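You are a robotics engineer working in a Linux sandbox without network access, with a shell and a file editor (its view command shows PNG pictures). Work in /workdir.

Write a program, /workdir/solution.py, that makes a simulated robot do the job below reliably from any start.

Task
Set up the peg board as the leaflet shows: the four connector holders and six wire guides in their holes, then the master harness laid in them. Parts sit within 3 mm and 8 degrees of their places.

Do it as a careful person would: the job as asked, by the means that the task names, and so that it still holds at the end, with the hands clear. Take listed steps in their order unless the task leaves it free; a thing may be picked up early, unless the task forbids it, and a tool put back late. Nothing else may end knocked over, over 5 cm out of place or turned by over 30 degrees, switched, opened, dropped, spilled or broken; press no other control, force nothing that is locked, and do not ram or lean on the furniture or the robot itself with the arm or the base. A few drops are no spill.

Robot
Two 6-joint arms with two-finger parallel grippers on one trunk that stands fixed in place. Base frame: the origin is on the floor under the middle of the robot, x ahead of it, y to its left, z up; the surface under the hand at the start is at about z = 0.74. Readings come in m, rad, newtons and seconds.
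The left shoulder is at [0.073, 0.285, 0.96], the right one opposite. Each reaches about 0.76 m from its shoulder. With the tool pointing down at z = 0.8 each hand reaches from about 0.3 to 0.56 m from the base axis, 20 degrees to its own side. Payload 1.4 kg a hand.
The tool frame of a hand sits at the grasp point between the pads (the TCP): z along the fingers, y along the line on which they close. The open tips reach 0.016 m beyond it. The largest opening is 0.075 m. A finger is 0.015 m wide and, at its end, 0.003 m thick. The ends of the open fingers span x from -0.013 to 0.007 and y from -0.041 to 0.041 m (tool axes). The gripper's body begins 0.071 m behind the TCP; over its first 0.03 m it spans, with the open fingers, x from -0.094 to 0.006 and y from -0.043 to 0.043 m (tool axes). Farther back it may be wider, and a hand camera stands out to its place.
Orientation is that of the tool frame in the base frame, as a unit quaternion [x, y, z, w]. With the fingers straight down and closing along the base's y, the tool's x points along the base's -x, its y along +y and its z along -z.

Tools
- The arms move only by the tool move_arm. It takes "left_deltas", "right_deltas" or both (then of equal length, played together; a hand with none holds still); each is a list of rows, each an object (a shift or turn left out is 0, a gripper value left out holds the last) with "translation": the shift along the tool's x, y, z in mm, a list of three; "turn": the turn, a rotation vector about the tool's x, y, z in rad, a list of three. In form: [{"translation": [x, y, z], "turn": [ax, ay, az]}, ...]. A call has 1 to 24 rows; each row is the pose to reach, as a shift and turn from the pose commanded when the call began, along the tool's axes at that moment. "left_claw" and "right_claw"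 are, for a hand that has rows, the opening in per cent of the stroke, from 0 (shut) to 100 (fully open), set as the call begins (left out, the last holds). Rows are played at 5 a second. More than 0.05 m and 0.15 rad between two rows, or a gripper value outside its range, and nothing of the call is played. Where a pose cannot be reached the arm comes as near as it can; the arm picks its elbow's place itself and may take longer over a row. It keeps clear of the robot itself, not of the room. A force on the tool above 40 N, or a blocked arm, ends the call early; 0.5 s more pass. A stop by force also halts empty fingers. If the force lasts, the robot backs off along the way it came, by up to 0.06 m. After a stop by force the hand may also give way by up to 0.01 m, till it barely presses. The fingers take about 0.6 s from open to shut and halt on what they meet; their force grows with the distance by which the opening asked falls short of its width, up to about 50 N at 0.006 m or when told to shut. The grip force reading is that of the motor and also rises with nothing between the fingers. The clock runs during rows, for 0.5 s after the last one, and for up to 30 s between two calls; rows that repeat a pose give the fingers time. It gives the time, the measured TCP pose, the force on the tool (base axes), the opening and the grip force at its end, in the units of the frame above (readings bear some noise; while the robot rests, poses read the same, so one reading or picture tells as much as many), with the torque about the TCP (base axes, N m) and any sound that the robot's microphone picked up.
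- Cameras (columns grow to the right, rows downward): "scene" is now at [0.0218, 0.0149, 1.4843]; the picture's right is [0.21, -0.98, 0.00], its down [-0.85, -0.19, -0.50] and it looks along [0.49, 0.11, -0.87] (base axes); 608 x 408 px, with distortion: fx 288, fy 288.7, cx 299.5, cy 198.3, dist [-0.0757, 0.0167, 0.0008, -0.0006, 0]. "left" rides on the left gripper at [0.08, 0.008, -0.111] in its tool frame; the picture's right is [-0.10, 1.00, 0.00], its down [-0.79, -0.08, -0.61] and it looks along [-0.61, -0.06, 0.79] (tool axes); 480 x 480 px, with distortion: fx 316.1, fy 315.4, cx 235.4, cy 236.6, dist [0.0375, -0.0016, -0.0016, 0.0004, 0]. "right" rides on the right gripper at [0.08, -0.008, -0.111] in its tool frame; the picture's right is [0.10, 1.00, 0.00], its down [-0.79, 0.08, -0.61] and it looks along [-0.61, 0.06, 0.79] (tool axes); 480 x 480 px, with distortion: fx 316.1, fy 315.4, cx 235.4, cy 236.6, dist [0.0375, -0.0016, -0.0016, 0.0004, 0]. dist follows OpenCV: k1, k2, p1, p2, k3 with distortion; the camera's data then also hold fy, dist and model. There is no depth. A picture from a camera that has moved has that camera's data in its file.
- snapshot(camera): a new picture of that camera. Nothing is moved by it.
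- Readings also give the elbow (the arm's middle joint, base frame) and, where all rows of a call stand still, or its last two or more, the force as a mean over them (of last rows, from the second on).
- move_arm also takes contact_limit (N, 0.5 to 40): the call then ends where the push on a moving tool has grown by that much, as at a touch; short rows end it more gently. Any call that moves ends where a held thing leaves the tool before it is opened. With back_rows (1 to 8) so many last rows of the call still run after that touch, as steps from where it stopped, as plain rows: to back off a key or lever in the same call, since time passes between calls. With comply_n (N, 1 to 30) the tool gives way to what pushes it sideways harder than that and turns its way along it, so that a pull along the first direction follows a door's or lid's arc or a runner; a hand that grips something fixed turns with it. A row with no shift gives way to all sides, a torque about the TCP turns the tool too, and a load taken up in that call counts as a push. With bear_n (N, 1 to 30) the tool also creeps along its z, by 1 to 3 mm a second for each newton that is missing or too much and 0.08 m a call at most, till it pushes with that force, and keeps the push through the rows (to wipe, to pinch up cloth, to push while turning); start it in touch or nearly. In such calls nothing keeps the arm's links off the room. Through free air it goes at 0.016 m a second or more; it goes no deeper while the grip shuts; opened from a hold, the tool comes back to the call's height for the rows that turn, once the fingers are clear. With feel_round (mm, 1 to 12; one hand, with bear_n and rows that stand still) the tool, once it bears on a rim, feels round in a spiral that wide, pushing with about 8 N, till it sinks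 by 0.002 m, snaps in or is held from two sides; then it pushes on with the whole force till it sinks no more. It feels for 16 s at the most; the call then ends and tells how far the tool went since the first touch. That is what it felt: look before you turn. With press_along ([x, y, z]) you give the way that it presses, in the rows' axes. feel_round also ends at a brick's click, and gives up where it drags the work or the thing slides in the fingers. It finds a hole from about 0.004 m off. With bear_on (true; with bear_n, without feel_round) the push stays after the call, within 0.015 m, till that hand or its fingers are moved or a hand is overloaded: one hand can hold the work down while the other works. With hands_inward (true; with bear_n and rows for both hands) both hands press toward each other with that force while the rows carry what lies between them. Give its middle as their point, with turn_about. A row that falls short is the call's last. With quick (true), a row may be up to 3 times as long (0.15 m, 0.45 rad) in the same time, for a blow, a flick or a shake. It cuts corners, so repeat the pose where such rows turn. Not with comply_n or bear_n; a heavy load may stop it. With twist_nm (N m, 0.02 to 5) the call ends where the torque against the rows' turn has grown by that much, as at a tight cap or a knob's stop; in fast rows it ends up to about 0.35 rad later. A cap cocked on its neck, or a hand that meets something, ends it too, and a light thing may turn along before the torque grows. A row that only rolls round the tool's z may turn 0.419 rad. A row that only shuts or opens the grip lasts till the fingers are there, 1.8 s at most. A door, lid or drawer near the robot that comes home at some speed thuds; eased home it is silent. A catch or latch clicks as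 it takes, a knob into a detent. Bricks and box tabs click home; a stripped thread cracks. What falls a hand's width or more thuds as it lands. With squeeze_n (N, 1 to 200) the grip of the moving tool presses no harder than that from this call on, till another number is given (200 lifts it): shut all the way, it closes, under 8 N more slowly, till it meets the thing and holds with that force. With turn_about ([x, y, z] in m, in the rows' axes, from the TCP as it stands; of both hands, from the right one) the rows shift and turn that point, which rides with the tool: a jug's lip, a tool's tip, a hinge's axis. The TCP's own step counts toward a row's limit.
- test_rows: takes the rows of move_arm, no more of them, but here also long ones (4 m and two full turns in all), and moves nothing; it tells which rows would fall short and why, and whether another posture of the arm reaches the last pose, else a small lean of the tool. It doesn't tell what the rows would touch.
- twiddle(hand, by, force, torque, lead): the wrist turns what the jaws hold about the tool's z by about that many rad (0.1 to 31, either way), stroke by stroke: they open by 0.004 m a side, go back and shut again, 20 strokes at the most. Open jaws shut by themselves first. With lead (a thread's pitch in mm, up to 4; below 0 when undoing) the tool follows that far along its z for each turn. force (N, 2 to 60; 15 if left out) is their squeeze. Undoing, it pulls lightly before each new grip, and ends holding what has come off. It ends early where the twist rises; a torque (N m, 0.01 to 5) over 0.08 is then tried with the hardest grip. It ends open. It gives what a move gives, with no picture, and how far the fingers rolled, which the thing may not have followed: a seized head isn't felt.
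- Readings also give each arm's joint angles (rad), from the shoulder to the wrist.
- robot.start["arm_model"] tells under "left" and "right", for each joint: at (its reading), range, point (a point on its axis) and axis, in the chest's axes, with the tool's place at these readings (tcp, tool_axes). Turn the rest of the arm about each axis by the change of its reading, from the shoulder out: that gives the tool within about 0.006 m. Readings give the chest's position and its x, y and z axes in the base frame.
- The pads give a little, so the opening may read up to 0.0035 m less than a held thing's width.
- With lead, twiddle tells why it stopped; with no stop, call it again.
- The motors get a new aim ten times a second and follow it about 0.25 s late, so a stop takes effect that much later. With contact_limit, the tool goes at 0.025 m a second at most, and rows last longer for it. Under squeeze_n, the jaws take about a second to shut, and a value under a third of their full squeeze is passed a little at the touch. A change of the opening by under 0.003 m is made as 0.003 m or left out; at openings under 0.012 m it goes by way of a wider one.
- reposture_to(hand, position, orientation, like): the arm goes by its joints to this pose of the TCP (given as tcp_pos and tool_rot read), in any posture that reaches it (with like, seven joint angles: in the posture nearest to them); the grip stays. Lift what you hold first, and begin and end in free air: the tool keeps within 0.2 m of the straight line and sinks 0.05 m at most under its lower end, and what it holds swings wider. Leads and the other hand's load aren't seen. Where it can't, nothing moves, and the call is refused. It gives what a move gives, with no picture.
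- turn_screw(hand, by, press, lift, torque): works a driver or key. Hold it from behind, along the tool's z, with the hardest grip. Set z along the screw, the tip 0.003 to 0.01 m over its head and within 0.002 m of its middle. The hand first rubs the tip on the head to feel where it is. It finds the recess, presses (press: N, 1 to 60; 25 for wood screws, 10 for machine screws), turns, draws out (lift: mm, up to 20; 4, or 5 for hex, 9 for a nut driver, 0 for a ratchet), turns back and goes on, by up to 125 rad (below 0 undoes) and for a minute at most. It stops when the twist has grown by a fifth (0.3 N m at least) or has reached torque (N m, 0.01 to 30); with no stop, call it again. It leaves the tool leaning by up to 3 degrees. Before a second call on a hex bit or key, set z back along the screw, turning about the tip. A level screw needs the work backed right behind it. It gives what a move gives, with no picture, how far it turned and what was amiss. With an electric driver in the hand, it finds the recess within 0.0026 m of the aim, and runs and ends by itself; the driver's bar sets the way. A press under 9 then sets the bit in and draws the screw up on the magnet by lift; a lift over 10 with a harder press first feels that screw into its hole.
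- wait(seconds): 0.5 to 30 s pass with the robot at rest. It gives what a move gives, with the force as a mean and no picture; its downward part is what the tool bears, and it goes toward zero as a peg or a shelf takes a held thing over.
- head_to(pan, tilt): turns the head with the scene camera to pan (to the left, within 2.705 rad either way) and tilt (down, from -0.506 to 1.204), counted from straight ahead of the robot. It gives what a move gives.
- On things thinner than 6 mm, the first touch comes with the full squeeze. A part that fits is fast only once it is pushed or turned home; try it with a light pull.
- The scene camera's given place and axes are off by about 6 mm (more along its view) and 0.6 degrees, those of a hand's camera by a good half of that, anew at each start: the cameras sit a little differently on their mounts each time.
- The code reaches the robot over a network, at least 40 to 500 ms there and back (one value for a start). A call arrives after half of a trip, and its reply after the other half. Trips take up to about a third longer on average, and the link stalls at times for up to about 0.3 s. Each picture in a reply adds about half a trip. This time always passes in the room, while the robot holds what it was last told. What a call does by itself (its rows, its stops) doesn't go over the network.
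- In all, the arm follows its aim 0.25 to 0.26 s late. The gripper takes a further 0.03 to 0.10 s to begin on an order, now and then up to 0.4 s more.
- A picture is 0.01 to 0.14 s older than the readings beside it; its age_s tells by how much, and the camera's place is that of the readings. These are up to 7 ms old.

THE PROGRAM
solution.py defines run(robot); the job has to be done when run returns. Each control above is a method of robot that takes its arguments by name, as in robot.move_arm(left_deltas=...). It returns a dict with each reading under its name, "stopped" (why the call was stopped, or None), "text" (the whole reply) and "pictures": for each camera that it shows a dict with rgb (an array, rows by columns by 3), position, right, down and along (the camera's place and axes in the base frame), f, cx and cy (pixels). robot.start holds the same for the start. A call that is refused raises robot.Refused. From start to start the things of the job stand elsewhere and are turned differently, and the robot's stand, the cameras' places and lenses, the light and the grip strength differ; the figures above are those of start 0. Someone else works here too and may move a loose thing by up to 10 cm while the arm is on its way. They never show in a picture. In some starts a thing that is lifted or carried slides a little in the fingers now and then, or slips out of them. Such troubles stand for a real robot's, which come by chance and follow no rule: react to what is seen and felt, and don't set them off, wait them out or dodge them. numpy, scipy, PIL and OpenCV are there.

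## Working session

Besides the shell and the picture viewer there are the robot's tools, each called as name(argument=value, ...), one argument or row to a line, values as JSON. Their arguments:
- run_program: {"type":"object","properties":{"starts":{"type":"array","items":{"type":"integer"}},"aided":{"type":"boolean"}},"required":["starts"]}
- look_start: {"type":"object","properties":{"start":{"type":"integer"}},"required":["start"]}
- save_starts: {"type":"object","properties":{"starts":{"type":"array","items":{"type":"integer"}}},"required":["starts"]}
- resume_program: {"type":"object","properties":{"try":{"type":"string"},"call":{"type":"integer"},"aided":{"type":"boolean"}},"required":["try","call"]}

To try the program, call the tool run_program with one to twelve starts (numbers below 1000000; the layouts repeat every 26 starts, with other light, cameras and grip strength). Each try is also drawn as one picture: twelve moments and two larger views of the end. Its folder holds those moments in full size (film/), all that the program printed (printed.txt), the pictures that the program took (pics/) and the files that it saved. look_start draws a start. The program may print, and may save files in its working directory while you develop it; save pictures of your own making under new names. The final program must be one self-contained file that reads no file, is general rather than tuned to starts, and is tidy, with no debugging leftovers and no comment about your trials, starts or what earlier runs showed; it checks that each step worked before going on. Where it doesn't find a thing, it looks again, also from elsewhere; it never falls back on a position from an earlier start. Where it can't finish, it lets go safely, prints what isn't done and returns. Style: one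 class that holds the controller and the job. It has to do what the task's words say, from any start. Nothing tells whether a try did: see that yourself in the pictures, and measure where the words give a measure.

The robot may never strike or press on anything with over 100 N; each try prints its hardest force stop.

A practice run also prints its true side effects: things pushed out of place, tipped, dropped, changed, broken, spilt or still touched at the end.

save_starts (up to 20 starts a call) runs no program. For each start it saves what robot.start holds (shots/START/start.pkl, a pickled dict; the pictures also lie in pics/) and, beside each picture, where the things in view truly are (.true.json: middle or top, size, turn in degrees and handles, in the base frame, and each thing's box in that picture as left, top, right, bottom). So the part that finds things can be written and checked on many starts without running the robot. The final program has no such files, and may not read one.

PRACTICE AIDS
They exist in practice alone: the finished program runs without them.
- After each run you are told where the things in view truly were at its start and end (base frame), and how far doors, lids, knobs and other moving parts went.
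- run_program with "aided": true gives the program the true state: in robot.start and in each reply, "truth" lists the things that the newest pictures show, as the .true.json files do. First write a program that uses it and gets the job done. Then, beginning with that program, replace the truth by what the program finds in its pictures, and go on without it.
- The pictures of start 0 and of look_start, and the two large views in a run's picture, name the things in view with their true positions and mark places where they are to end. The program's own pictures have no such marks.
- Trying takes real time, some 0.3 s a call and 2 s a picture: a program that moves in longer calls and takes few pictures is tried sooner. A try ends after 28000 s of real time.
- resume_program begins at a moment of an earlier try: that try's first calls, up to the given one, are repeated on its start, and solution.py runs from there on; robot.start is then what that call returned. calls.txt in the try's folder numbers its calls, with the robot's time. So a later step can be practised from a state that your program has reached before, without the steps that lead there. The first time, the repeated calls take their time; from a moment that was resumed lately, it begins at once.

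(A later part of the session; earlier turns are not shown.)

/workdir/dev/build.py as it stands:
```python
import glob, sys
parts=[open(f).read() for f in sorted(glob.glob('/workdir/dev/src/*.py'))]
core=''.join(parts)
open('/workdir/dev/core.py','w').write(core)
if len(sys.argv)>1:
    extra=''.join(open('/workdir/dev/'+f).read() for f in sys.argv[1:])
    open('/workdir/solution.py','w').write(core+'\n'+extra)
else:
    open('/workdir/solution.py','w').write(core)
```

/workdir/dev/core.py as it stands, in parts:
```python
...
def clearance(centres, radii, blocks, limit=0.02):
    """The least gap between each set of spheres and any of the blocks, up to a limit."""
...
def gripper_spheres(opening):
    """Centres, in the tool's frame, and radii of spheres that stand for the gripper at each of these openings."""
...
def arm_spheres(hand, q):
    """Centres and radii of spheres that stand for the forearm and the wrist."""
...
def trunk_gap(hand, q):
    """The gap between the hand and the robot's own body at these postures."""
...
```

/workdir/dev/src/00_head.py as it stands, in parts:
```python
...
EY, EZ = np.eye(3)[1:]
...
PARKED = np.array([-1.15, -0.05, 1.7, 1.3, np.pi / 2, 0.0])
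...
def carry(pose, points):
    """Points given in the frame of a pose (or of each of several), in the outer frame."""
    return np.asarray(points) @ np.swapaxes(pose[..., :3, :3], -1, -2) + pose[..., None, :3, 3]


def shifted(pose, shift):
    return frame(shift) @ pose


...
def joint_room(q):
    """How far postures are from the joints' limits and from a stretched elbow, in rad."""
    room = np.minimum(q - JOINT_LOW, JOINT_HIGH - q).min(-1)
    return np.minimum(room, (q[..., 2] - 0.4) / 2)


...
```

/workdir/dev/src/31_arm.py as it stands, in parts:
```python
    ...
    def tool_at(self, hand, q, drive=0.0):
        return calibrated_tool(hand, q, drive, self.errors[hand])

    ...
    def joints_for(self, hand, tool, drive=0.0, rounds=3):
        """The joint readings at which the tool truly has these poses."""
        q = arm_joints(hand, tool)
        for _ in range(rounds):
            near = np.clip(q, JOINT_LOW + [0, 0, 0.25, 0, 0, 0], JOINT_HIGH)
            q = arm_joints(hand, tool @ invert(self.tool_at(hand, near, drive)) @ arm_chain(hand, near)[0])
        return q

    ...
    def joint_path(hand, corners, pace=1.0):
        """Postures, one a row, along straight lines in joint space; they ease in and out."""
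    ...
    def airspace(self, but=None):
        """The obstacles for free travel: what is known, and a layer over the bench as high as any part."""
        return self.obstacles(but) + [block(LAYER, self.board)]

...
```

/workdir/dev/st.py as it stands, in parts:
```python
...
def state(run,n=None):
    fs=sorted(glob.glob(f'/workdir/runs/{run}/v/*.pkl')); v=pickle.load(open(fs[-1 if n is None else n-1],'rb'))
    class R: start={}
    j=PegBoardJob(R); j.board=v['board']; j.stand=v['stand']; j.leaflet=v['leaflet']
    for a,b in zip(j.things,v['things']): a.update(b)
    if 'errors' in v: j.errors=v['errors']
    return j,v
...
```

```bash
cd /workdir/dev; cat src/10_shapes.py src/25_grasps.py; cat spy.py st.py
```

```text
def box(*axes):
    """All combinations of these coordinates: the corners of a box, or a grid."""
    return np.stack(np.meshgrid(*axes, indexing="ij"), -1).reshape(-1, len(axes)).astype(float)


def bevelled(x, y, z, bevel=0.0011):
    outer = np.array([x, y, z], float)
    inner = outer + [bevel, -bevel]
    return np.vstack([box(*np.where(np.arange(3)[:, None] == i, outer, inner)) for i in range(3)])


def wall(span, outside, thickness, top, chamfer):
    """A wall along x on a part's body, with its inner top edge chamfered."""
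    profile = [(0, BODY), (thickness, BODY), (thickness, top - chamfer), (0.001, top), (0, top)]
    return np.array([[x, outside - inward, z] for x in span for inward, z in profile])


def cable(start, end):
    """A straight, level run of the harness."""
    across = np.cross(EZ, unit(np.subtract(end, start).tolist() + [0.0]))
    ring = [CABLE_RADIUS * (np.cos(a) * across + np.sin(a) * EZ) for a in np.arange(12) * np.pi / 6]
    return np.array([np.r_[point, CABLE_HEIGHT] + offset for point in (start, end) for offset in ring])


def face_planes(corners):
    equations = ConvexHull(corners).equations
    return equations[np.unique(equations.round(5), axis=0, return_index=True)[1]]


def block(corners, pose=np.eye(4)):
    """The box round these corners, as its pose and half its size."""
    low, high = corners.min(0), corners.max(0)
    return pose @ frame((low + high) / 2), (high - low) / 2


def block_planes(pose, half):
    return np.c_[np.vstack([np.eye(3), -np.eye(3)]), -np.tile(half, 2)] @ invert(pose)


def solid(pieces, spacing=0.0015):
    """A shape made of convex pieces: their corners and face planes, and points along their edges."""
    edges = []
    for corners in pieces:
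        hull = ConvexHull(corners)
        for i, j in ((i, j) for i, row in enumerate(hull.neighbors) for j in row if j > i):
            first, second = hull.equations[[i, j], :3]
            if first @ second < 0.9999:
                a, b = corners[np.intersect1d(hull.simplices[i], hull.simplices[j])]
                count = int(np.linalg.norm(b - a) / spacing)
                edges += [[a + (b - a) * (k + 0.5) / count, unit(b - a), first, second] for k in range(count)]
    corners = np.vstack(pieces)
    return {"pieces": pieces, "planes": [face_planes(piece) for piece in pieces], "edges": np.array(edges),
            "corners": corners, "middle": (corners.min(0) + corners.max(0)) / 2}


def inside(shape, points):
    return np.any([(points @ planes[:, :3].T + planes[:, 3]).max(-1) < 0 for planes in shape["planes"]], 0)


def crosses(pieces, starts, ends):
    """Which of these line segments pass through any of these convex pieces, given by their planes."""
    hit = np.zeros(len(starts), bool)
    for planes in pieces:
        height, slope = planes[:, :3] @ starts.T + planes[:, 3:] + 5e-5, planes[:, :3] @ (ends - starts).T
        reach = -height / np.where(np.abs(slope) < 1e-9, 1e-9, slope)
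        enter, leave = np.where(slope <= -1e-9, reach, 0.0).max(0), np.where(slope > -1e-9, reach, 1.0).min(0)
        hit |= np.minimum(leave, 1.0) > np.maximum(enter, 0.0)
    return hit


def visible_edges(shape, eye, outline):
    """Edge points that are seen from eye, in the shape's frame, and the way across each edge; or its outline alone."""
    points, tangents, first, second = np.moveaxis(shape["edges"], 1, 0)
    sight = unit(eye - points)
    facing = (first * sight).sum(1) > 0, (second * sight).sum(1) > 0
    keep = facing[0] ^ facing[1] if outline else facing[0] | facing[1]
    points, sight, across = points[keep], sight[keep], unit(np.cross(tangents, sight))[keep]
    across *= np.sign((across * (first + second)[keep]).sum(1) + 1e-9)[:, None]
    keep = ~crosses(shape["planes"], points + (0.0005 * across - 0.1 * sight if outline else 0.001 * sight), eye)
    return points[keep], across[keep]


def clearance(centres, radii, blocks, limit=0.02):
    """The least gap between each set of spheres and any of the blocks, up to a limit."""
    flat, radii = centres.reshape(-1, 3), np.broadcast_to(radii, centres.shape[:-1]).ravel()
    gaps = np.full(len(flat), limit)
    low, high = np.ascontiguousarray(flat.T - radii - limit), np.ascontiguousarray(flat.T + radii + limit)
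    lowest, highest = low.min(1, initial=9.0), high.max(1, initial=-9.0)
    for pose, half in blocks:
        middle, reach = pose[:3, 3], np.abs(pose[:3, :3]) @ half
        if (lowest < middle + reach).all() and (highest > middle - reach).all():
            near = np.flatnonzero(((low < (middle + reach)[:, None]) & (high > (middle - reach)[:, None])).all(0))
            beyond = np.abs((flat[near] - middle) @ pose[:3, :3]) - half
            distance = np.linalg.norm(np.maximum(beyond, 0), axis=1) + np.minimum(beyond.max(1), 0)
            gaps[near] = np.minimum(gaps[near], distance - radii[near])
    return gaps.reshape(centres.shape[:-1]).min(-1, initial=limit)


# The parts: the origin is where the peg meets the body, the peg points along -z, the wire runs along x.
BODY = PEG_LENGTH = 0.014
PEG_TIP = np.array([[0.0, 0.0, -PEG_LENGTH]])
PEG = np.vstack([box((-0.005, 0.005), (-0.005, 0.005), (0.001, -0.0115)),
                 box((-0.003, 0.003), (-0.003, 0.003), (-PEG_LENGTH,))])
PRONG = wall((-0.005, 0.005), 0.014, 0.005, 0.042, 0.006)
SIDE_WALL = wall((-0.016, 0.016), 0.017, 0.004, 0.028, 0.0055)
BACK_WALL = wall((-0.017, 0.017), 0.02, 0.004, 0.028, 0.0055) @ about(2, np.pi / 2).T
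GUIDE = solid([PEG, bevelled((-0.008, 0.008), (-0.014, 0.014), (0, BODY)), PRONG, PRONG * [1, -1, 1]])
HOLDER = solid([PEG, bevelled((-0.02, 0.016), (-0.017, 0.017), (0, BODY)),
                SIDE_WALL, SIDE_WALL * [1, -1, 1], BACK_WALL])

# The harness: the origin is under the middle of its trunk, x runs from the blue to the red connector.
CABLE_RADIUS, CABLE_HEIGHT = 0.0055, 0.0057
CABLES = solid([cable((-0.126, 0.0), (0.126, 0.0)), cable((-0.05, 0.0), (-0.05, 0.076)),
                cable((0.05, 0.0), (0.05, -0.085)), cable((0.065, -0.1), (0.126, -0.1))], 0.003)
CONNECTORS = {colour: solid([bevelled((x - dx, x + dx), (y - dy, y + dy), (0, 0.016))])
              for colour, x, y, dx, dy in (("blue", -0.15, 0.0, 0.013, 0.01), ("red", 0.15, 0.0, 0.013, 0.01),
                                           ("yellow", -0.05, 0.1, 0.01, 0.013), ("green", 0.15, -0.1, 0.013, 0.01))}
CABLE_LINE = np.vstack([np.linspace(piece[:12].mean(0), piece[12:].mean(0), 10) for piece in CABLES["pieces"]])
HARNESS = solid(CABLES["pieces"] + [shape["corners"] for shape in CONNECTORS.values()], 0.01)
SHAPES = {"guide": GUIDE, "holder": HOLDER, "harness": HARNESS}

# What the leaflet shows: each part's colour, its hole, and the way its wire leaves, in quarter turns.
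LAYOUT = [("blue", "A3", 3), ("red", "G3", 1), ("yellow", "C5", 2), ("green", "G1", 1), ("orange", "B3", 1),
          ("orange", "D3", 1), ("orange", "F3", 1), ("orange", "F1", 1), ("orange", "C4", 0), ("orange", "E2", 0)]
COLOURS = ("blue", "red", "yellow", "green", "orange")
HARNESS_SEAT = frame([0.0, 0.0, BODY], about(2, -np.pi / 2))

# The bench, in the frame of the board that is bolted to it: top, board, bolts, lip, walls, bin and spools.
BENCH = BENCH_Z - BOARD_Z
FURNITURE = [box((-0.19, 0.5), (-0.64, 0.64), (-0.06, BENCH)), box((-0.13, 0.13), (-0.18, 0.18), (-0.06, 0.0)),
             *(box((x - 0.006, x + 0.006), (y - 0.006, y + 0.006), (0.0, 0.005))
               for x in (-0.122, 0.122) for y in (-0.172, 0.172)),
             box((-0.19, -0.18), (-0.64, 0.64), (-0.06, BENCH + 0.005)), box((0.485, 0.55), (-0.7, 0.7), (-0.06, 0.14)),
             box((-0.195, 0.5), (-0.68, -0.623), (-0.06, 0.14)), box((-0.195, 0.5), (0.623, 0.68), (-0.06, 0.14)),
             box((0.3, 0.48), (-0.61, -0.45), (-0.06, 0.065)), box((0.37, 0.49), (0.37, 0.62), (-0.06, 0.06))]

# The layer over the bench that parts may fill, and the loose peg stand and leaflet, each in its own frame.
LAYER = box((-0.19, 0.5), (-0.64, 0.64), (-0.06, 0.043))
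STAND = box((-0.148, 0.148), (-0.075, 0.075), (BENCH, -0.001))
STAND_HOLES = box((-0.12, -0.06, 0.0, 0.06, 0.12), (-0.04, 0.04), (-0.001,))
LEAFLET = box((-0.006, 0.08), (-0.218, 0.218), (-0.01, 0.31))
LEAFLET_LEAN = frame([0.0, 0.0, BENCH], about(1, np.radians(22)))

# The robot's own body, in its base frame: the platform, the head's pole and the two shoulders.
TRUNK = [block(box((-0.2, 0.162), (-0.44, 0.44), (0.78, 0.875))),
         block(box((-0.07, 0.075), (-0.075, 0.075), (0.8, 1.5))),
         *(block(box((0.0, 0.13), (y - 0.06, y + 0.06), (0.8, 1.08))) for y in (-0.3, 0.3))]

# A finger, from its tip to its root: height along the tool's z, x of its back, thickness.
FINGER = np.array([[0.0155, -0.008, 0.003], [0.003, -0.017, 0.0063], [-0.009, -0.026, 0.0093], [-0.026, -0.04, 0.0145],
                   [-0.038, -0.055, 0.02], [-0.046, -0.072, 0.023], [-0.051, -0.094, 0.023], [-0.066, -0.094, 0.025]])
FINGER_FRONT = 0.007
FINGER_PLANES = [face_planes(np.vstack([box((back, FINGER_FRONT), (0, thick), (z,)) for z, back, thick in rows]))
                 for rows in (FINGER[:4], FINGER[3:])]
PALM = box((-0.1, 0.012), (-0.07, 0.07), (-0.1, -0.06))


def finger_spheres():
    """Small spheres on the surface of a finger whose pad lies in y = 0; their radii are a safety margin."""
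    rows = []
    for z in (0.0155, 0.011, 0.006, 0.001, -0.005, -0.012, -0.02, -0.029, -0.038, -0.046, -0.051, -0.064):
        back, thick = (np.interp(-z, -FINGER[:, 0], FINGER[:, i]) for i in (1, 2))
        line = np.linspace(back, FINGER_FRONT, int((FINGER_FRONT - back) / (0.005 + 0.12 * (0.016 - z))) + 2)
        faces = (thick, line), (0.0, line if z > -0.015 else line[[0, -1]])
        rows += [[x, y, z, 0.0005 + 0.03 * (0.016 - z)] for y, xs in faces for x in xs]
    return np.array(rows)


FINGER_SPHERES = finger_spheres()
HAND_SPHERES = np.array([[x, y, -0.08, 0.014] for x in (-0.087, -0.058, -0.03, -0.001) for y in (-0.035, 0.0, 0.035)]
                        + [[-0.044, 0.0, z, 0.037] for z in (-0.11, -0.14, -0.17)]
                        + [[x, 0.0, -0.125, 0.018] for x in (0.0, 0.03, 0.06)]
                        + [[0.087, y, -0.119, 0.021] for y in (-0.008, 0.008)])


def gripper_spheres(opening):
    """Centres, in the tool's frame, and radii of spheres that stand for the gripper at each of these openings."""
    opening = np.asarray(opening, float)
    finger = FINGER_SPHERES[:, :3] + opening[..., None, None] * EY / 2
    palm = np.broadcast_to(HAND_SPHERES[:, :3], opening.shape + (len(HAND_SPHERES), 3))
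    radii = np.r_[np.tile(FINGER_SPHERES[:, 3], 2), HAND_SPHERES[:, 3]]
    return np.concatenate([finger, finger * [1, -1, 1], palm], -2), radii


def arm_spheres(hand, q):
    """Centres and radii of spheres that stand for the forearm and the wrist."""
    _, points, axes = arm_chain(hand, q)
    elbow, knuckle, centre = points[..., 2, :], points[..., 3, :], points[..., 4, :]
    motor = centre - 0.055 * SIDE[hand] * axes[..., 4, :]
    forearm = [knuckle + share * (elbow - knuckle) for share in (0.0, 0.25, 0.5, 0.75)]
    return np.stack([centre, motor] + forearm, -2), 0.052


def trunk_gap(hand, q):
    """The gap between the hand and the robot's own body at these postures."""
    centres, radii = gripper_spheres(FULL_OPENING)
    wrist, radius = arm_spheres(hand, q)
    keep = (centres[:, 2] < -0.03) | (np.arange(len(centres)) % 5 == 0)
    return np.minimum(clearance(carry(arm_chain(hand, q)[0], centres[keep]), radii[keep], TRUNK),
                      clearance(wrist[..., :2, :], radius, TRUNK))


def blocks_of(kind, pose):
    return [block(piece, pose) for piece in SHAPES[kind]["pieces"]]


def grasp_table(kind, sites, depths, least):
    """All grasps at these sites: tool poses in the thing's frame, widths, and costs for weak holds.

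    A site gives the axis on which the fingers close, a place between the pads, the width there and a cost.
    """
    pad = box(np.arange(-0.026, FINGER_FRONT, 0.002), (0.0,), np.arange(FINGER[0, 0] - 0.001, -0.02, -0.002))
    pad = pad[pad[:, 0] > np.interp(-pad[:, 2], -FINGER[:, 0], FINGER[:, 1])]
    flip, lean, depth = box((0.0, np.pi), np.radians(np.arange(0, 360, 7.5)), depths).T
    table = []
    for axis, place, width, cost in sites:
        rotations = about(2, (axis - 1) * np.pi / 2 + flip) @ DOWN @ about(1, lean)
        poses = frame(place, rotations) @ frame((depth - FINGER[0, 0])[:, None] * EZ)
        inner, outer = (np.array([inside(SHAPES[kind], carry(poses, pad + side * (width / 2 + reach) * EY)).sum(1)
                                  for side in (1, -1)]) for reach in (-0.0004, 0.0004))
        area = 4e-6 * inner.min(0)
        good = (area >= least) & (outer.max(0) == 0)
        weakness = np.maximum(1.15 - area[good] / (3.5 * least), 0) ** 2
        table.append((poses[good], np.full(good.sum(), width), cost + weakness))
    return dict(zip(("pose", "width", "cost"), (np.concatenate(column) for column in zip(*table))))


GUIDE_SITES = ([(1, (x, 0, z), 0.028, 0.0) for x in (-0.004, 0, 0.004) for z in (0.008, 0.015, 0.023, 0.031)]
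               + [(0, (0, y, z), 0.016, 0.15) for y in (-0.007, 0, 0.007) for z in (0.006, 0.01)]
               + [(0, (0, y, z), 0.01, 0.4) for y in (-0.0115, 0.0115) for z in (0.024, 0.031)]
               + [(1, (0, y, 0.029), 0.005, 0.9) for y in (-0.0115, 0.0115)])
HOLDER_SITES = ([(1, (x, 0, z), 0.034, 0.0) for x in (-0.011, -0.002, 0.007) for z in (0.007, 0.014, 0.021)]
                + [(0, (-0.002, y, z), 0.036, 0.15) for y in (-0.01, 0, 0.01) for z in (0.006, 0.01)]
                + [(0, (-0.002, y, 0.02), 0.036, 0.3) for y in (-0.013, 0.013)]
                + [(1, (0.003, y, 0.021), 0.004, 0.9) for y in (-0.015, 0.015)]
                + [(0, (-0.018, 0, 0.021), 0.004, 0.9)])
HARNESS_SITES = [(1, (x, 0, CABLE_HEIGHT), 2 * CABLE_RADIUS, 9 * abs(x - 0.017))
                 for x in (-0.076, -0.023, 0.02, 0.027, 0.076)]
GRASPS = {"guide": grasp_table("guide", GUIDE_SITES, (0.005, 0.011), 4e-5),
          "holder": grasp_table("holder", HOLDER_SITES, (0.005, 0.011), 4e-5),
          "harness": grasp_table("harness", HARNESS_SITES, (0.0015, 0.003, 0.0045), 1.6e-5)}

# Where the arm cannot set its fingers square to a part's faces, it sets them askew by one of these turns.
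SKEWS = np.array([[0.0, 0.0, 0.0]] + [[size * np.cos(way), 0.0, size * np.sin(way)]
                                      for size in (0.2, 0.36, 0.52) for way in np.arange(8) * np.pi / 4])

# The planner's efforts, one after the other: the least room for the fingers, and how many of the skews it may use.
EFFORTS = [(0.0008, 1), (0.0008, 17), (-0.0007, 25)]


def skewed(grasps, skew):
    """These grasps with the fingers set askew; a part turns into line with them as they shut, unless it jams."""
    pivot, size = frame(0.008 * EZ), np.linalg.norm(skew)
    return {"pose": grasps["pose"] @ pivot @ frame(rotation=turn(skew)) @ invert(pivot),
            "width": grasps["width"] + 0.022 * size, "cost": grasps["cost"] + size * (6 + 10 * grasps["cost"])}


# The ways in which a part stays lying: how far it is tilted, and towards which of its sides, in quarter turns.
RESTS = {"guide": [(90, 0), (90, 1)], "harness": [(0, 0)],
         "holder": [(48.5, 0), (46.4, 1), (40, 2), (46.4, 3), (90, 0), (90, 1), (90, 2), (90, 3)]}


def lowest(kind, pose):
    return carry(pose, SHAPES[kind]["corners"])[..., 2].min(-1)


def middle(kind, pose):
    return carry(pose, [SHAPES[kind]["middle"]])[0]


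def tilt(pose):
    return np.arccos(np.clip(pose[..., 2, 2], -1, 1))


def levelled(kind, pose):
    """This pose turned upright about the thing's middle."""
    rotation = about(2, np.arctan2(pose[1, 0] - pose[0, 1], pose[0, 0] + pose[1, 1]))
    return frame(middle(kind, pose), rotation) @ frame(-SHAPES[kind]["middle"])


def likenesses(kind, pose):
    """The poses in which a thing looks the same as in this one."""
    return [pose, pose @ frame(rotation=about(2, np.pi))] if kind == "guide" else [pose]


def way_out(tools):
    """The direction nearest to straight up in which the open fingers slide off what is between them."""
    closing = tools[..., :3, 1]
    return unit(EZ - closing[..., 2:] * closing)
import pickle, time, os, traceback, builtins
np.set_printoptions(precision=4, suppress=True, linewidth=200)
class Tape:
    def __init__(s,robot):
        s.r=robot; s.start=robot.start; s.Refused=robot.Refused; s.f=open('tape.pkl','wb'); pickle.dump(dict(robot.start),s.f); s.n=0; os.makedirs('v',exist_ok=True)
    def __getattr__(s,name):
        def f(**kw):
            try: r=getattr(s.r,name)(**kw)
            except s.Refused as e:
                pickle.dump((name,kw,str(e)),s.f); s.f.flush(); raise
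            d=dict(r); d['pictures']={}
            for c,p in (r.get('pictures') or {}).items():
                s.n+=1; cv2.imwrite('v/%04d.png'%s.n,np.ascontiguousarray(p['rgb'][:,:,::-1])); d['pictures'][c]=dict(p,rgb=s.n)
            pickle.dump((name,kw,d),s.f); s.f.flush(); return r
        return f
def mm(x): return np.round(np.asarray(x)*1000,1).tolist()
class Spy(PegBoardJob):
    def __init__(s, robot, log='log.txt'):
        super().__init__(robot); s.f=open(log,'w'); s.nv=0; s.nc=0; s.truth=[]; s.moves=[]; s.last=None
    def log(s,*a): builtins.print('[%d %.0f]'%(s.nc,s.state['clock']),*a,file=s.f,flush=True)
    def W(s):
        bc=s.board[:3,3]; return s.board@frame(-np.array([round((bc[0]+0.02)/0.05)*0.05-0.02,round((bc[1]-0.025)/0.05)*0.05+0.025,0.761]))
    def name(s,t): return t['colour']+str(next(i for i,x in enumerate(s.things) if x is t))
    def at(s,T):
        L=invert(s.board)@T; return '(%.0f,%.0f,%.0f t%.0f y%.0f)'%(*L[:3,3]*1000,np.degrees(tilt(L)),np.degrees(np.arctan2(L[1,0],L[0,0])))
    def true(s,t,pose):
        c=[x for x in s.truth if t['kind'] in x['name']]
        if pose is None or not c: return ''
        T=invert(s.W())@pose; m=middle(t['kind'],T); x=min(c,key=lambda x:np.linalg.norm(x['centre']-m))
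        return 'TRUE err %s tilt %.0f/%d yaw %.0f/%.0f'%(mm(m-x['centre']),np.degrees(tilt(T)),x['tilt'],np.degrees(np.arctan2(T[1,0],T[0,0])),x['yaw'])
    def call(s,control,**kw):
        s.nc+=1
        r=super().call(control,**kw)
        if r.get('truth'): s.truth=r['truth']
        if r.get('stopped') or 'reach' in r['text']: s.log('STOP',control,r.get('stopped'),[l for l in r['text'].split('\n') if 'reach' in l])
        return r
    def look(s,camera):
        v=super().look(camera); s.nv+=1; v['id']=s.nv; s.last=v
        d={k:x for k,x in v.items() if k not in('rgb','maps')}; d.update(truth=s.truth,board=s.board,call=s.nc,white=np.median(s.whites[camera] or [np.full(3,200.)],0),stand=s.stand,leaflet=s.leaflet)
        d['errors']=dict(s.errors); d['things']=[dict(p) for p in s.things]; d['held']=s.held and (next(i for i,x in enumerate(s.things) if x is s.held['thing']),s.held['in hand']); d['model tool']=s.tool(camera) if camera in HANDS else None
        pickle.dump(d,open(getattr(s.robot,'__dict__').get('dir','')+'v/%04d.pkl'%s.nv,'wb')); return v
    def survey(s,spots,*a):
        n=s.nv; r=super().survey(spots,*a); s.log('survey',len(spots),'spots, views',n+1,'-',s.nv,'cpu %.0f'%time.process_time()); return r
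    def use(s,h):
        new=h not in s.calibrated; super().use(h)
        if new: s.log('calibrated',h,len(s.fixes[h]),'tips',h in s.fingertips)
    def identify(s,p,spot,views):
        r=super().identify(p,spot,views); s.log(' identify',s.name(p),mm(spot-s.board[:3,3])[:2],'share %.2f lead %.2f'%r[1:],r[0] is not None and s.at(r[0]),s.true(p,r[0])); return r
    def note(s,t,pose):
        super().note(t,pose)
        if t['moves'] or pose is None or t is s.harness: s.log(' note',s.name(t),pose is not None and s.at(pose),'seat',t['seat'],s.true(t,pose))
    def take_stock(s): s.log('STOCK'); super().take_stock(); s.log('stock done; missing',[s.name(t) for t in s.things if t['pose'] is None],s.stand is not None,s.leaflet is not None)
    def inspect(s): s.log('INSPECT'); super().inspect()
    def refit(s,t,start,views,*a,**k):
        r=super().refit(t,start,views,*a,**k); s.fit=r; s.fits=getattr(s,'fits',[])+[round(float(r[1]),2)]; return r
    def confirm(s,h,t,d):
        p0=t['pose']; s.fits=[]
        try: return super().confirm(h,t,d)
        finally: e=step_between(p0,s.fit[0]); s.log('  confirm v%d'%s.nv,int(s.last['fixed']),s.fits,'moved',mm(s.fit[0][:3,3]-p0[:3,3]),'%.1f deg'%np.degrees(np.linalg.norm(e[:3])),s.true(t,s.fit[0]))
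    def check_hold(s,h):
        g0=s.held['in hand']; t=s.held['thing']; s.fits=[]; g=super().check_hold(h); e=step_between(np.eye(4),s.held['in hand']@invert(g0))
        s.log('  hold v%d'%s.nv,int(s.last['fixed']),'w%.1f'%(1000*s.width(h)),s.fits[0],len(s.fits)>1 and max(s.fits[1:]),'chg',mm(e[3:]),np.round(np.degrees(e[:3]),1).tolist(),s.true(t,s.tool(h)@g)); return g
    def take(s,t,h,g,target):
        G=GRASPS[t['kind']]; s.log('TAKE',s.name(t),s.at(t['pose']),h,'g%d w%.0f'%(g,G['width'][g]*1000),'lean %.0f>%.0f'%tuple(180-np.degrees(tilt(T@G['pose'][g])) for T in(t['pose'],target)),'to',s.at(target),'cpu %.0f'%time.process_time())
        c=s.pick_costs(h,t,{n:x[[g]] for n,x in G.items()})[0,:,0]
        if c.argmin() or s.skew_count>1: s.log('  SKEW',SKEWS[c.argmin()],'cost %.1f'%c.min(),s.least_room)
        super().take(t,h,g,target)
    def glide(s,h,*goals,**k):
        e=super().glide(h,*goals,**k); s.trace=getattr(s,'trace',[])+[mm(goals[-1][:3,:3]@e[3:])]; return e
    def set_opening(s,h,o):
        super().set_opening(h,o)
        if o==0: s.log('  grip w%.1f'%(1000*s.width(h)),'glides',s.trace[-4:])
    def land(s,h,tip,mouth):
        n=s.nc; super().land(h,tip,mouth); s.log('  land',s.nc-n-1,'steps',mm(carry(s.tool(h),tip)[0]-mouth)); s.trace=[]
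    def relax(s,h): s.log('  pushed',s.trace[-4:],s.state[h+'_contact_force']); super().relax(h)
    def insert(s,h,t): s.log(' insert',s.at(t)); super().insert(h,t)
    def lay(s,h,t): s.log(' lay',s.at(t)); super().lay(h,t)
    def advance(s):
        try: super().advance()
        except Exception as e: s.log('TROUBLE',repr(e) if type(e) is RuntimeError else traceback.format_exc()); raise
def run(robot):
    s=Spy(Tape(robot))
    try: s.run()
    except Exception: s.log('CRASH',traceback.format_exc())
    s.log('END cpu %.0f'%time.process_time(),[t['seat'] for t in s.things])
from dv import *
import sys
def state(run,n=None):
    fs=sorted(glob.glob(f'/workdir/runs/{run}/v/*.pkl')); v=pickle.load(open(fs[-1 if n is None else n-1],'rb'))
    class R: start={}
    j=PegBoardJob(R); j.board=v['board']; j.stand=v['stand']; j.leaflet=v['leaflet']
    for a,b in zip(j.things,v['things']): a.update(b)
    if 'errors' in v: j.errors=v['errors']
    return j,v
def at(j,T):
    L=invert(j.board)@T; return '(%.0f,%.0f,%.0f t%.0f y%.0f)'%(*L[:3,3]*1000,np.degrees(tilt(L)),np.degrees(np.arctan2(L[1,0],L[0,0])))
```

```bash
cd /workdir/dev; python3 build.py spy.py; ls ../runs | tail -15; cat ../runs/022_start24/printed.txt | head -20; cat ../runs/022_start24/calls.txt | tail -25 | cut -c1-200; cat ../runs/022_start23/printed.txt | head -12
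```

```text
021_start52
021_start53
021_start56
022_start20
022_start21
022_start22
022_start23
022_start24
022_start25
022_start57
022_start59
022_start60
022_start62
022_start63
022_start66
Setback: the right arm has no free way
Setback: the right arm has no free way
Setback: the right arm has no free way
Setback: the right arm has no free way
Setback: the right arm has no free way
Setback: the right arm has no free way
Setback: the right arm has no free way
Setback: the right arm has no free way
The arms are not parked: the right arm has no free way
Not in place: the blue holder, the red holder, the yellow holder, the green holder, the orange guide, the orange guide, the orange guide, the orange guide, the orange guide, the orange guide, the master harness
13 23.6 s move_arm
14 23.7 s snapshot
15 27.6 s move_arm
16 27.7 s snapshot
17 32.5 s move_arm
18 32.5 s snapshot
19 36.3 s move_arm
20 36.4 s snapshot
21 41.2 s move_arm
22 43.8 s move_arm
23 43.9 s snapshot
24 48.6 s move_arm
25 51.2 s move_arm
26 51.3 s snapshot
27 56.1 s move_arm
28 58.0 s move_arm
29 62.2 s move_arm
30 62.3 s snapshot
31 66.0 s move_arm
32 66.1 s snapshot
33 69.6 s move_arm
34 69.7 s snapshot
35 74.5 s move_arm
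36 75.7 s move_arm
37 75.7 s snapshot
Setback: the yellow holder is not where it was
Setback: the yellow holder is not where it was
Setback: no way was found for the orange guide
Setback: the orange guide is not where it seemed to be
Setback: no way was found for the orange guide
Setback: the orange guide is not where it seemed to be
Setback: no way was found for the orange guide
Setback: the orange guide is not where it seemed to be
Setback: no way was found for the orange guide
Setback: the orange guide is not where it seemed to be
Setback: no way was found for the orange guide
Setback: the orange guide is not where it seemed to be
```

run_program(
  starts=[23,24],
  aided=true,
)

```text
start 23: the program ran to its end; ended at 1104 s after 670 calls; force stops 0; side effects: none; picture: runs/023_start23/film.png
truly, at the start (base frame, m): wire guide middle [0.252, -0.331, 0.748], turned 3.0 degrees; wire guide middle [0.353, -0.326, 0.768], turned -54.0 degrees; wire guide middle [0.55, -0.306, 0.768], turned 27.0 degrees; wire guide middle [0.221, -0.427, 0.768], turned -164.0 degrees; wire guide middle [0.29, -0.559, 0.768], turned 49.0 degrees; wire guide middle [0.232, -0.189, 0.768], turned -58.0 degrees; connector holder middle [0.508, -0.335, 0.757], turned -158.0 degrees; connector holder middle [0.609, -0.423, 0.761], turned 17.0 degrees; connector holder middle [0.483, -0.578, 0.761], turned 13.0 degrees; connector holder middle [0.214, -0.283, 0.761], turned -117.0 degrees; master harness middle [0.415, 0.275, 0.748], turned -102.0 degrees; peg stand middle [0.385, -0.43, 0.75], turned -90.0 degrees
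truly, at the end (base frame, m): wire guide middle [0.252, -0.331, 0.748], turned 3.0 degrees; wire guide middle [0.38, -0.025, 0.775], turned 90.0 degrees; wire guide middle [0.43, -0.075, 0.775], turned 0.0 degrees; wire guide middle [0.38, -0.125, 0.775], turned -90.0 degrees; wire guide middle [0.38, -0.225, 0.775], turned -90.0 degrees; wire guide middle [0.28, -0.225, 0.775], turned 90.0 degrees; connector holder middle [0.38, 0.027, 0.768], turned -90.0 degrees; connector holder middle [0.482, -0.075, 0.768], turned 180.0 degrees; connector holder middle [0.38, -0.277, 0.768], turned 90.0 degrees; connector holder middle [0.28, -0.277, 0.768], turned 90.0 degrees; master harness middle [0.415, 0.275, 0.748], turned -102.0 degrees; parts bin middle [0.29, 0.625, 0.777], turned -178.0 degrees; peg stand middle [0.385, -0.43, 0.75], turned -90.0 degrees; wire spool middle [0.27, -0.835, 0.77], turned 0.0 degrees
Setback: no way was found for the orange guide
Setback: the orange guide is not where it seemed to be
Setback: no way was found for the orange guide
Setback: the orange guide is not where it seemed to be
Setback: no way was found for the orange guide
Setback: the orange guide is not where it seemed to be
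Setback: no way was found for the orange guide
Setback: the orange guide is not where it seemed to be
Setback: no way was found for the orange guide
Setback: the orange guide is not where it seemed to be
Setback: no way was found for the orange guide
Setback: the orange guide is not where it seemed to be
Setback: no way was found for the orange guide
Setback: the orange guide is not where it seemed to be
Setback: no way was found for the orange guide
Setback: the orange guide is not where it seemed to be
Setback: no way was found for the orange guide
Setback: the orange guide is not where it seemed to be
Setback: no way was found for the orange guide
Setback: the orange guide is not where it seemed to be
Setback: no way was found for the orange guide
Setback: the orange guide is not where it seemed to be
Setback: no way was found for the orange guide
Setback: the orange guide is not where it seemed to be
Setback: no way was found for the orange guide
Setback: the orange guide is not where it seemed to be
Setback: no way was found for the orange guide
Setback: the orange guide is not where it seemed to be
Setback: no way was found for the orange guide
Setback: the orange guide is not where it seemed to be
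Not in place: the orange guide, the master harness

start 24: the program ran to its end; ended at 76 s after 37 calls; force stops 0; side effects: none; picture: runs/023_start24/film.png
truly, at the start (base frame, m): wire guide middle [0.401, -0.608, 0.768], turned -162.0 degrees; wire guide middle [0.417, -0.326, 0.756], turned -90.0 degrees; wire guide middle [0.571, -0.212, 0.768], turned -14.0 degrees; wire guide middle [0.22, -0.375, 0.768], turned -71.0 degrees; wire guide middle [0.609, -0.451, 0.768], turned 168.0 degrees; wire guide middle [0.558, -0.264, 0.768], turned -168.0 degrees; connector holder middle [0.213, -0.22, 0.761], turned -109.0 degrees; connector holder middle [0.293, -0.328, 0.757], turned -8.0 degrees; connector holder middle [0.47, -0.602, 0.761], turned 4.0 degrees; connector holder middle [0.33, -0.536, 0.757], turned -31.0 degrees; master harness middle [0.456, 0.276, 0.748], turned 165.0 degrees; peg stand middle [0.385, -0.43, 0.75], turned -90.0 degrees
truly, at the end (base frame, m): wire guide middle [0.401, -0.608, 0.768], turned -162.0 degrees; wire guide middle [0.417, -0.326, 0.756], turned -90.0 degrees; wire guide middle [0.571, -0.212, 0.768], turned -14.0 degrees; wire guide middle [0.609, -0.451, 0.768], turned 168.0 degrees; wire guide middle [0.558, -0.264, 0.768], turned -168.0 degrees; connector holder middle [0.213, -0.22, 0.761], turned -109.0 degrees; connector holder middle [0.47, -0.602, 0.761], turned 4.0 degrees; connector holder middle [0.33, -0.536, 0.757], turned -31.0 degrees; master harness middle [0.456, 0.276, 0.748], turned 165.0 degrees; parts bin middle [0.29, 0.625, 0.777], turned -178.0 degrees; peg stand middle [0.385, -0.43, 0.75], turned -90.0 degrees
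Setback: the right arm has no free way
Setback: the right arm has no free way
Setback: the right arm has no free way
Setback: the right arm has no free way
Setback: the right arm has no free way
Setback: the right arm has no free way
Setback: the right arm has no free way
Setback: the right arm has no free way
The arms are not parked: the right arm has no free way
Not in place: the blue holder, the red holder, the yellow holder, the green holder, the orange guide, the orange guide, the orange guide, the orange guide, the orange guide, the orange guide, the master harness
```

```bash
cd /workdir/dev; grep -v "hold v\|confirm v\|land \|pushed\|grip w" ../runs/023_start23/log.txt | cut -c1-210 | sed -n 1,95p
```

```text
[29 48] calibrated left 9 tips True
[50 90] calibrated right 8 tips True
[50 90] STOCK
[102 172] survey 11 spots, views 21 - 43 cpu 11
[102 172]  identify blue0 [121.6, -205.2] share 0.88 lead 0.29 (128,-215,-9 t46 y-158) TRUE err [-0.0, 0.1, 0.3] tilt 46/46 yaw -158/-158
[102 172]  identify red1 [101.4, -456.7] share 0.95 lead 0.29 (105,-453,-6 t0 y13) TRUE err [0.5, -0.7, 0.7] tilt 0/0 yaw 13/13
[102 172]  identify yellow2 [225.4, -299.3] share 0.95 lead 0.31 (230,-297,-6 t0 y17) TRUE err [-0.7, 0.5, 0.6] tilt 0/0 yaw 17/17
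[102 172]  identify green3 [-164.6, -160.0] share 0.90 lead 0.21 (-167,-160,-7 t0 y-117) TRUE err [0.1, -0.0, -0.1] tilt 0/0 yaw -117/-117
[102 172]  identify orange4 [-31.1, -202.2] share 0.95 lead 1.11 (-27,-201,-7 t0 y-54) TRUE err [-0.0, -0.1, 0.2] tilt 0/0 yaw -54/-54
[102 172]  identify orange5 [-149.9, -66.6] share 0.90 lead 1.09 (-148,-64,-7 t0 y-58) TRUE err [0.1, 0.1, 0.3] tilt 0/0 yaw -58/-58
[102 172]  identify orange6 [-126.1, -201.6] share 0.83 lead 0.79 (-114,-204,-13 t90 y-103) TRUE err [0.4, 0.2, 0.4] tilt 90/90 yaw -103/3
[102 172]  identify orange7 [-156.7, -307.9] share 0.93 lead 1.10 (-159,-302,-7 t0 y-165) TRUE err [0.3, -0.1, 0.1] tilt 0/0 yaw -165/-164
[102 172]  identify orange8 [-88.8, -440.3] share 0.97 lead 1.28 (-90,-435,-7 t0 y-132) TRUE err [-0.0, -0.6, 0.3] tilt 0/0 yaw -132/49
[102 172]  identify orange9 [169.7, -181.8] share 0.91 lead 1.03 (171,-181,-7 t0 y-153) TRUE err [0.7, 0.1, 0.1] tilt 0/0 yaw -153/27
[102 172] stock done; missing [] True True
[102 172] TAKE red1 (105,-453,-6 t0 y13) right g286 w34 lean 8>8 to (0,-150,0 t0 y90) cpu 19
[119 205]  insert (0,-150,0 t0 y90)
[132 222]  note red1 (0,-150,0 t0 y90) seat 1 TRUE err [0.1, 0.4, 0.1] tilt 0/0 yaw 90/90
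[132 222] TAKE blue0 (128,-215,-9 t46 y-158) right g2400 w36 lean 46>0 to (0,150,0 t0 y-90) cpu 21
[148 249]  insert (0,150,0 t0 y-90)
[165 269]  note blue0 (0,150,0 t0 y-90) seat 0 TRUE err [0.4, 0.3, 0.2] tilt 0/0 yaw -90/-90
[165 269] TAKE yellow2 (230,-297,-6 t0 y17) right g2008 w36 lean 30>30 to (100,50,0 t0 y180) cpu 22
[183 301]  insert (100,50,0 t0 y180)
[198 319]  note yellow2 (100,50,-1 t0 y-180) seat 2 TRUE err [0.0, 0.4, -1.0] tilt 0/0 yaw -180/180
[198 319] TAKE green3 (-167,-160,-7 t0 y-117) right g2982 w36 lean 30>30 to (-100,0,0 t0 y-0) cpu 24
[215 347]  insert (-100,0,0 t0 y-0)
[249 386]  note green3 (-100,0,-0 t0 y-0) seat None TRUE err [-0.0, 0.4, -0.5] tilt 0/0 yaw -0/0
[249 386] TAKE green3 (-100,0,-0 t0 y-0) right g384 w34 lean 0>0 to (-100,-150,0 t0 y90) cpu 25
[265 410]  insert (-100,-150,0 t0 y90)
[278 427]  note green3 (-100,-150,0 t0 y90) seat 3 TRUE err [-0.2, -0.2, 0.0] tilt 0/0 yaw 90/90
[278 427] TAKE orange4 (-27,-201,-7 t0 y-54) right g1152 w28 lean 0>0 to (0,100,0 t0 y90) cpu 28
[294 455]  insert (0,100,0 t0 y90)
[310 475]  note orange4 (-0,100,-0 t0 y90) seat 4 TRUE err [-0.2, 0.0, -0.0] tilt 0/0 yaw 90/90
[310 475] TAKE orange7 (-159,-302,-7 t0 y-165) right g673 w28 lean 0>0 to (0,0,0 t0 y-90) cpu 31
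[324 499]  insert (0,0,0 t0 y-90)
[339 518]  note orange7 (-0,0,0 t0 y-90) seat 5 TRUE err [-0.2, 0.4, 0.1] tilt 0/0 yaw -90/-90
[339 518] TAKE orange8 (-90,-435,-7 t0 y-132) right g192 w28 lean 0>0 to (0,-100,0 t0 y90) cpu 33
[357 552]  insert (0,-100,0 t0 y90)
[371 569]  note orange8 (0,-100,-0 t0 y90) seat 6 TRUE err [0.2, 0.2, -0.0] tilt 0/0 yaw 90/-90
[371 569] TAKE orange5 (-148,-64,-7 t0 y-58) right g386 w28 lean 7>8 to (-100,-100,0 t0 y90) cpu 35
[389 601]  insert (-100,-100,0 t0 y90)
[402 617]  note orange5 (-100,-100,-0 t0 y90) seat 7 TRUE err [0.2, -0.0, -0.1] tilt 0/0 yaw 90/90
[402 617] TAKE orange9 (171,-181,-7 t0 y-153) right g2300 w28 lean 15>15 to (50,50,0 t0 y180) cpu 36
[416 638]  insert (50,50,0 t0 y180)
[430 656]  note orange9 (50,50,-0 t0 y-180) seat 8 TRUE err [-0.0, 0.2, -0.1] tilt 0/0 yaw -180/0
[430 656] TROUBLE RuntimeError('no way was found for the orange guide')
[430 656] STOCK
[434 665] stock done; missing [] True True
[434 665] survey 1 spots, views 107 - 106 cpu 40
[434 665]  identify orange6 [-125.7, -207.0] share 0.00 lead 0.00 False 
[434 665]  note orange6 False seat None 
[434 665] TROUBLE RuntimeError('the orange guide is not where it seemed to be')
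[434 665] STOCK
[446 687] survey 1 spots, views 108 - 111 cpu 42
[446 687]  identify orange6 [-126.6, -203.5] share 0.82 lead 0.69 (-114,-203,-13 t90 y13) TRUE err [0.4, 0.5, 0.2] tilt 90/90 yaw 13/3
[446 687] stock done; missing [] True True
[446 687] TROUBLE RuntimeError('no way was found for the orange guide')
[446 687] STOCK
[450 695] stock done; missing [] True True
[450 695] survey 1 spots, views 113 - 112 cpu 46
[450 695]  identify orange6 [-125.7, -206.6] share 0.00 lead 0.00 False 
[450 695]  note orange6 False seat None 
[450 695] TROUBLE RuntimeError('the orange guide is not where it seemed to be')
[450 695] STOCK
[463 719] survey 1 spots, views 114 - 117 cpu 47
[463 719]  identify orange6 [-126.2, -201.0] share 0.84 lead 0.71 (-114,-203,-13 t90 y119) TRUE err [0.4, 0.4, 0.4] tilt 90/90 yaw 119/3
[463 719] stock done; missing [] True True
[463 719] TROUBLE RuntimeError('no way was found for the orange guide')
[463 719] STOCK
[467 727] stock done; missing [] True True
[467 727] survey 1 spots, views 119 - 118 cpu 51
[467 727]  identify orange6 [-125.7, -206.7] share 0.00 lead 0.00 False 
[467 727]  note orange6 False seat None 
[467 727] TROUBLE RuntimeError('the orange guide is not where it seemed to be')
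[467 727] STOCK
[480 750] survey 1 spots, views 120 - 123 cpu 52
[480 750]  identify orange6 [-126.6, -203.6] share 0.83 lead 0.73 (-114,-203,-13 t90 y-20) TRUE err [0.5, 0.3, 0.4] tilt 90/90 yaw -20/3
[480 750] stock done; missing [] True True
[480 750] TROUBLE RuntimeError('no way was found for the orange guide')
[480 750] STOCK
[484 759] stock done; missing [] True True
[484 759] survey 1 spots, views 125 - 124 cpu 56
[484 759]  identify orange6 [-125.7, -206.8] share 0.00 lead 0.00 False 
[484 759]  note orange6 False seat None 
[484 759] TROUBLE RuntimeError('the orange guide is not where it seemed to be')
[484 759] STOCK
[497 782] survey 1 spots, views 126 - 129 cpu 58
[497 782]  identify orange6 [-126.2, -201.0] share 0.85 lead 0.71 (-114,-203,-13 t90 y124) TRUE err [0.5, 0.4, 0.1] tilt 90/90 yaw 124/3
[497 782] stock done; missing [] True True
[497 782] TROUBLE RuntimeError('no way was found for the orange guide')
[497 782] STOCK
[501 791] stock done; missing [] True True
[501 791] survey 1 spots, views 131 - 130 cpu 62
[501 791]  identify orange6 [-125.6, -206.7] share 0.00 lead 0.00 False 
[501 791]  note orange6 False seat None 
```

```bash
cd /workdir/dev; cat ../runs/023_start24/log.txt | head; cat > t60.py <<'E'
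from st import *
np.set_printoptions(precision=4,suppress=True,linewidth=200)
j,v=state('023_start24')
print(v['camera'],v['q'],v['fixed'],v['tool'], joint_room(v['q']))
hand='right'; j.state={'right_width':0.075}
start=v['q']; goal=PARKED; blocks=j.airspace()
def parts(q):
    q=np.array(q); tools,(c,r)=j.tool_at(hand,q),gripper_spheres(0.075)
    return np.array([clearance(carry(tools,c),r,blocks),clearance(*arm_spheres(hand,q),blocks),trunk_gap(hand,q)])
print(parts([start,goal]))
routes, ends = [[start, goal]], np.array([start, goal])
for rise in (0.04, 0.08):
    routes.append([start, *j.joints_for(hand, shifted(j.tool_at(hand, ends), rise * EZ), rounds=1), goal])
for rise in (0.12, 0.25):
    routes.append([start, *(ends - [0, rise, 0, 0, 0, 0]), goal])
for route in (routes[0], routes[1], routes[3]):
    half = len(route) // 2
    routes.append(route[:half] + [np.r_[q[0], PARKED[1:5], q[5]] for q in (start, goal)] + route[half:])
for r in routes:
    p=parts(j.joint_path(hand,r,0.4)); print(joint_room(np.array(r[1:])).min(),p.min(1),p.argmin(1),p.shape)
E
python3 t60.py
```

```text
[26 51] calibrated left 7 tips True
[37 76] calibrated right 4 tips True
[37 76] STOCK
[37 76] TROUBLE RuntimeError('the right arm has no free way')
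[37 76] STOCK
[37 76] TROUBLE RuntimeError('the right arm has no free way')
[37 76] STOCK
[37 76] TROUBLE RuntimeError('the right arm has no free way')
[37 76] STOCK
[37 76] TROUBLE RuntimeError('the right arm has no free way')
right [ 1.0738 -0.5822  2.5929  0.5279  1.8553  0.6462] True [[-0.8163 -0.3454  0.463   0.1867]
 [-0.2545  0.9346  0.2484 -0.129 ]
 [-0.5185  0.085  -0.8508  0.8906]
 [ 0.      0.      0.      1.    ]] 0.4611015795266957
[[0.02 0.02]
 [0.02 0.02]
 [0.02 0.02]]
0.23499999999999988 [0.02   0.02   0.0089] [ 0  0 10] (3, 36)
0.07198262593596261 [0.02   0.02   0.0068] [ 0  0 12] (3, 41)
-0.10050083127480769 [0.02   0.02   0.0079] [ 0  0 14] (3, 46)
0.23499999999999988 [0.02   0.02   0.0027] [ 0  0 13] (3, 41)
0.23499999999999988 [ 0.02    0.02   -0.0059] [ 0  0 16] (3, 45)
0.23499999999999988 [0.02   0.02   0.0054] [ 0  0 10] (3, 50)
0.07198262593596261 [0.02   0.02   0.0055] [ 0  0 12] (3, 58)
0.23499999999999988 [0.02  0.02  0.006] [ 0  0 14] (3, 60)
```

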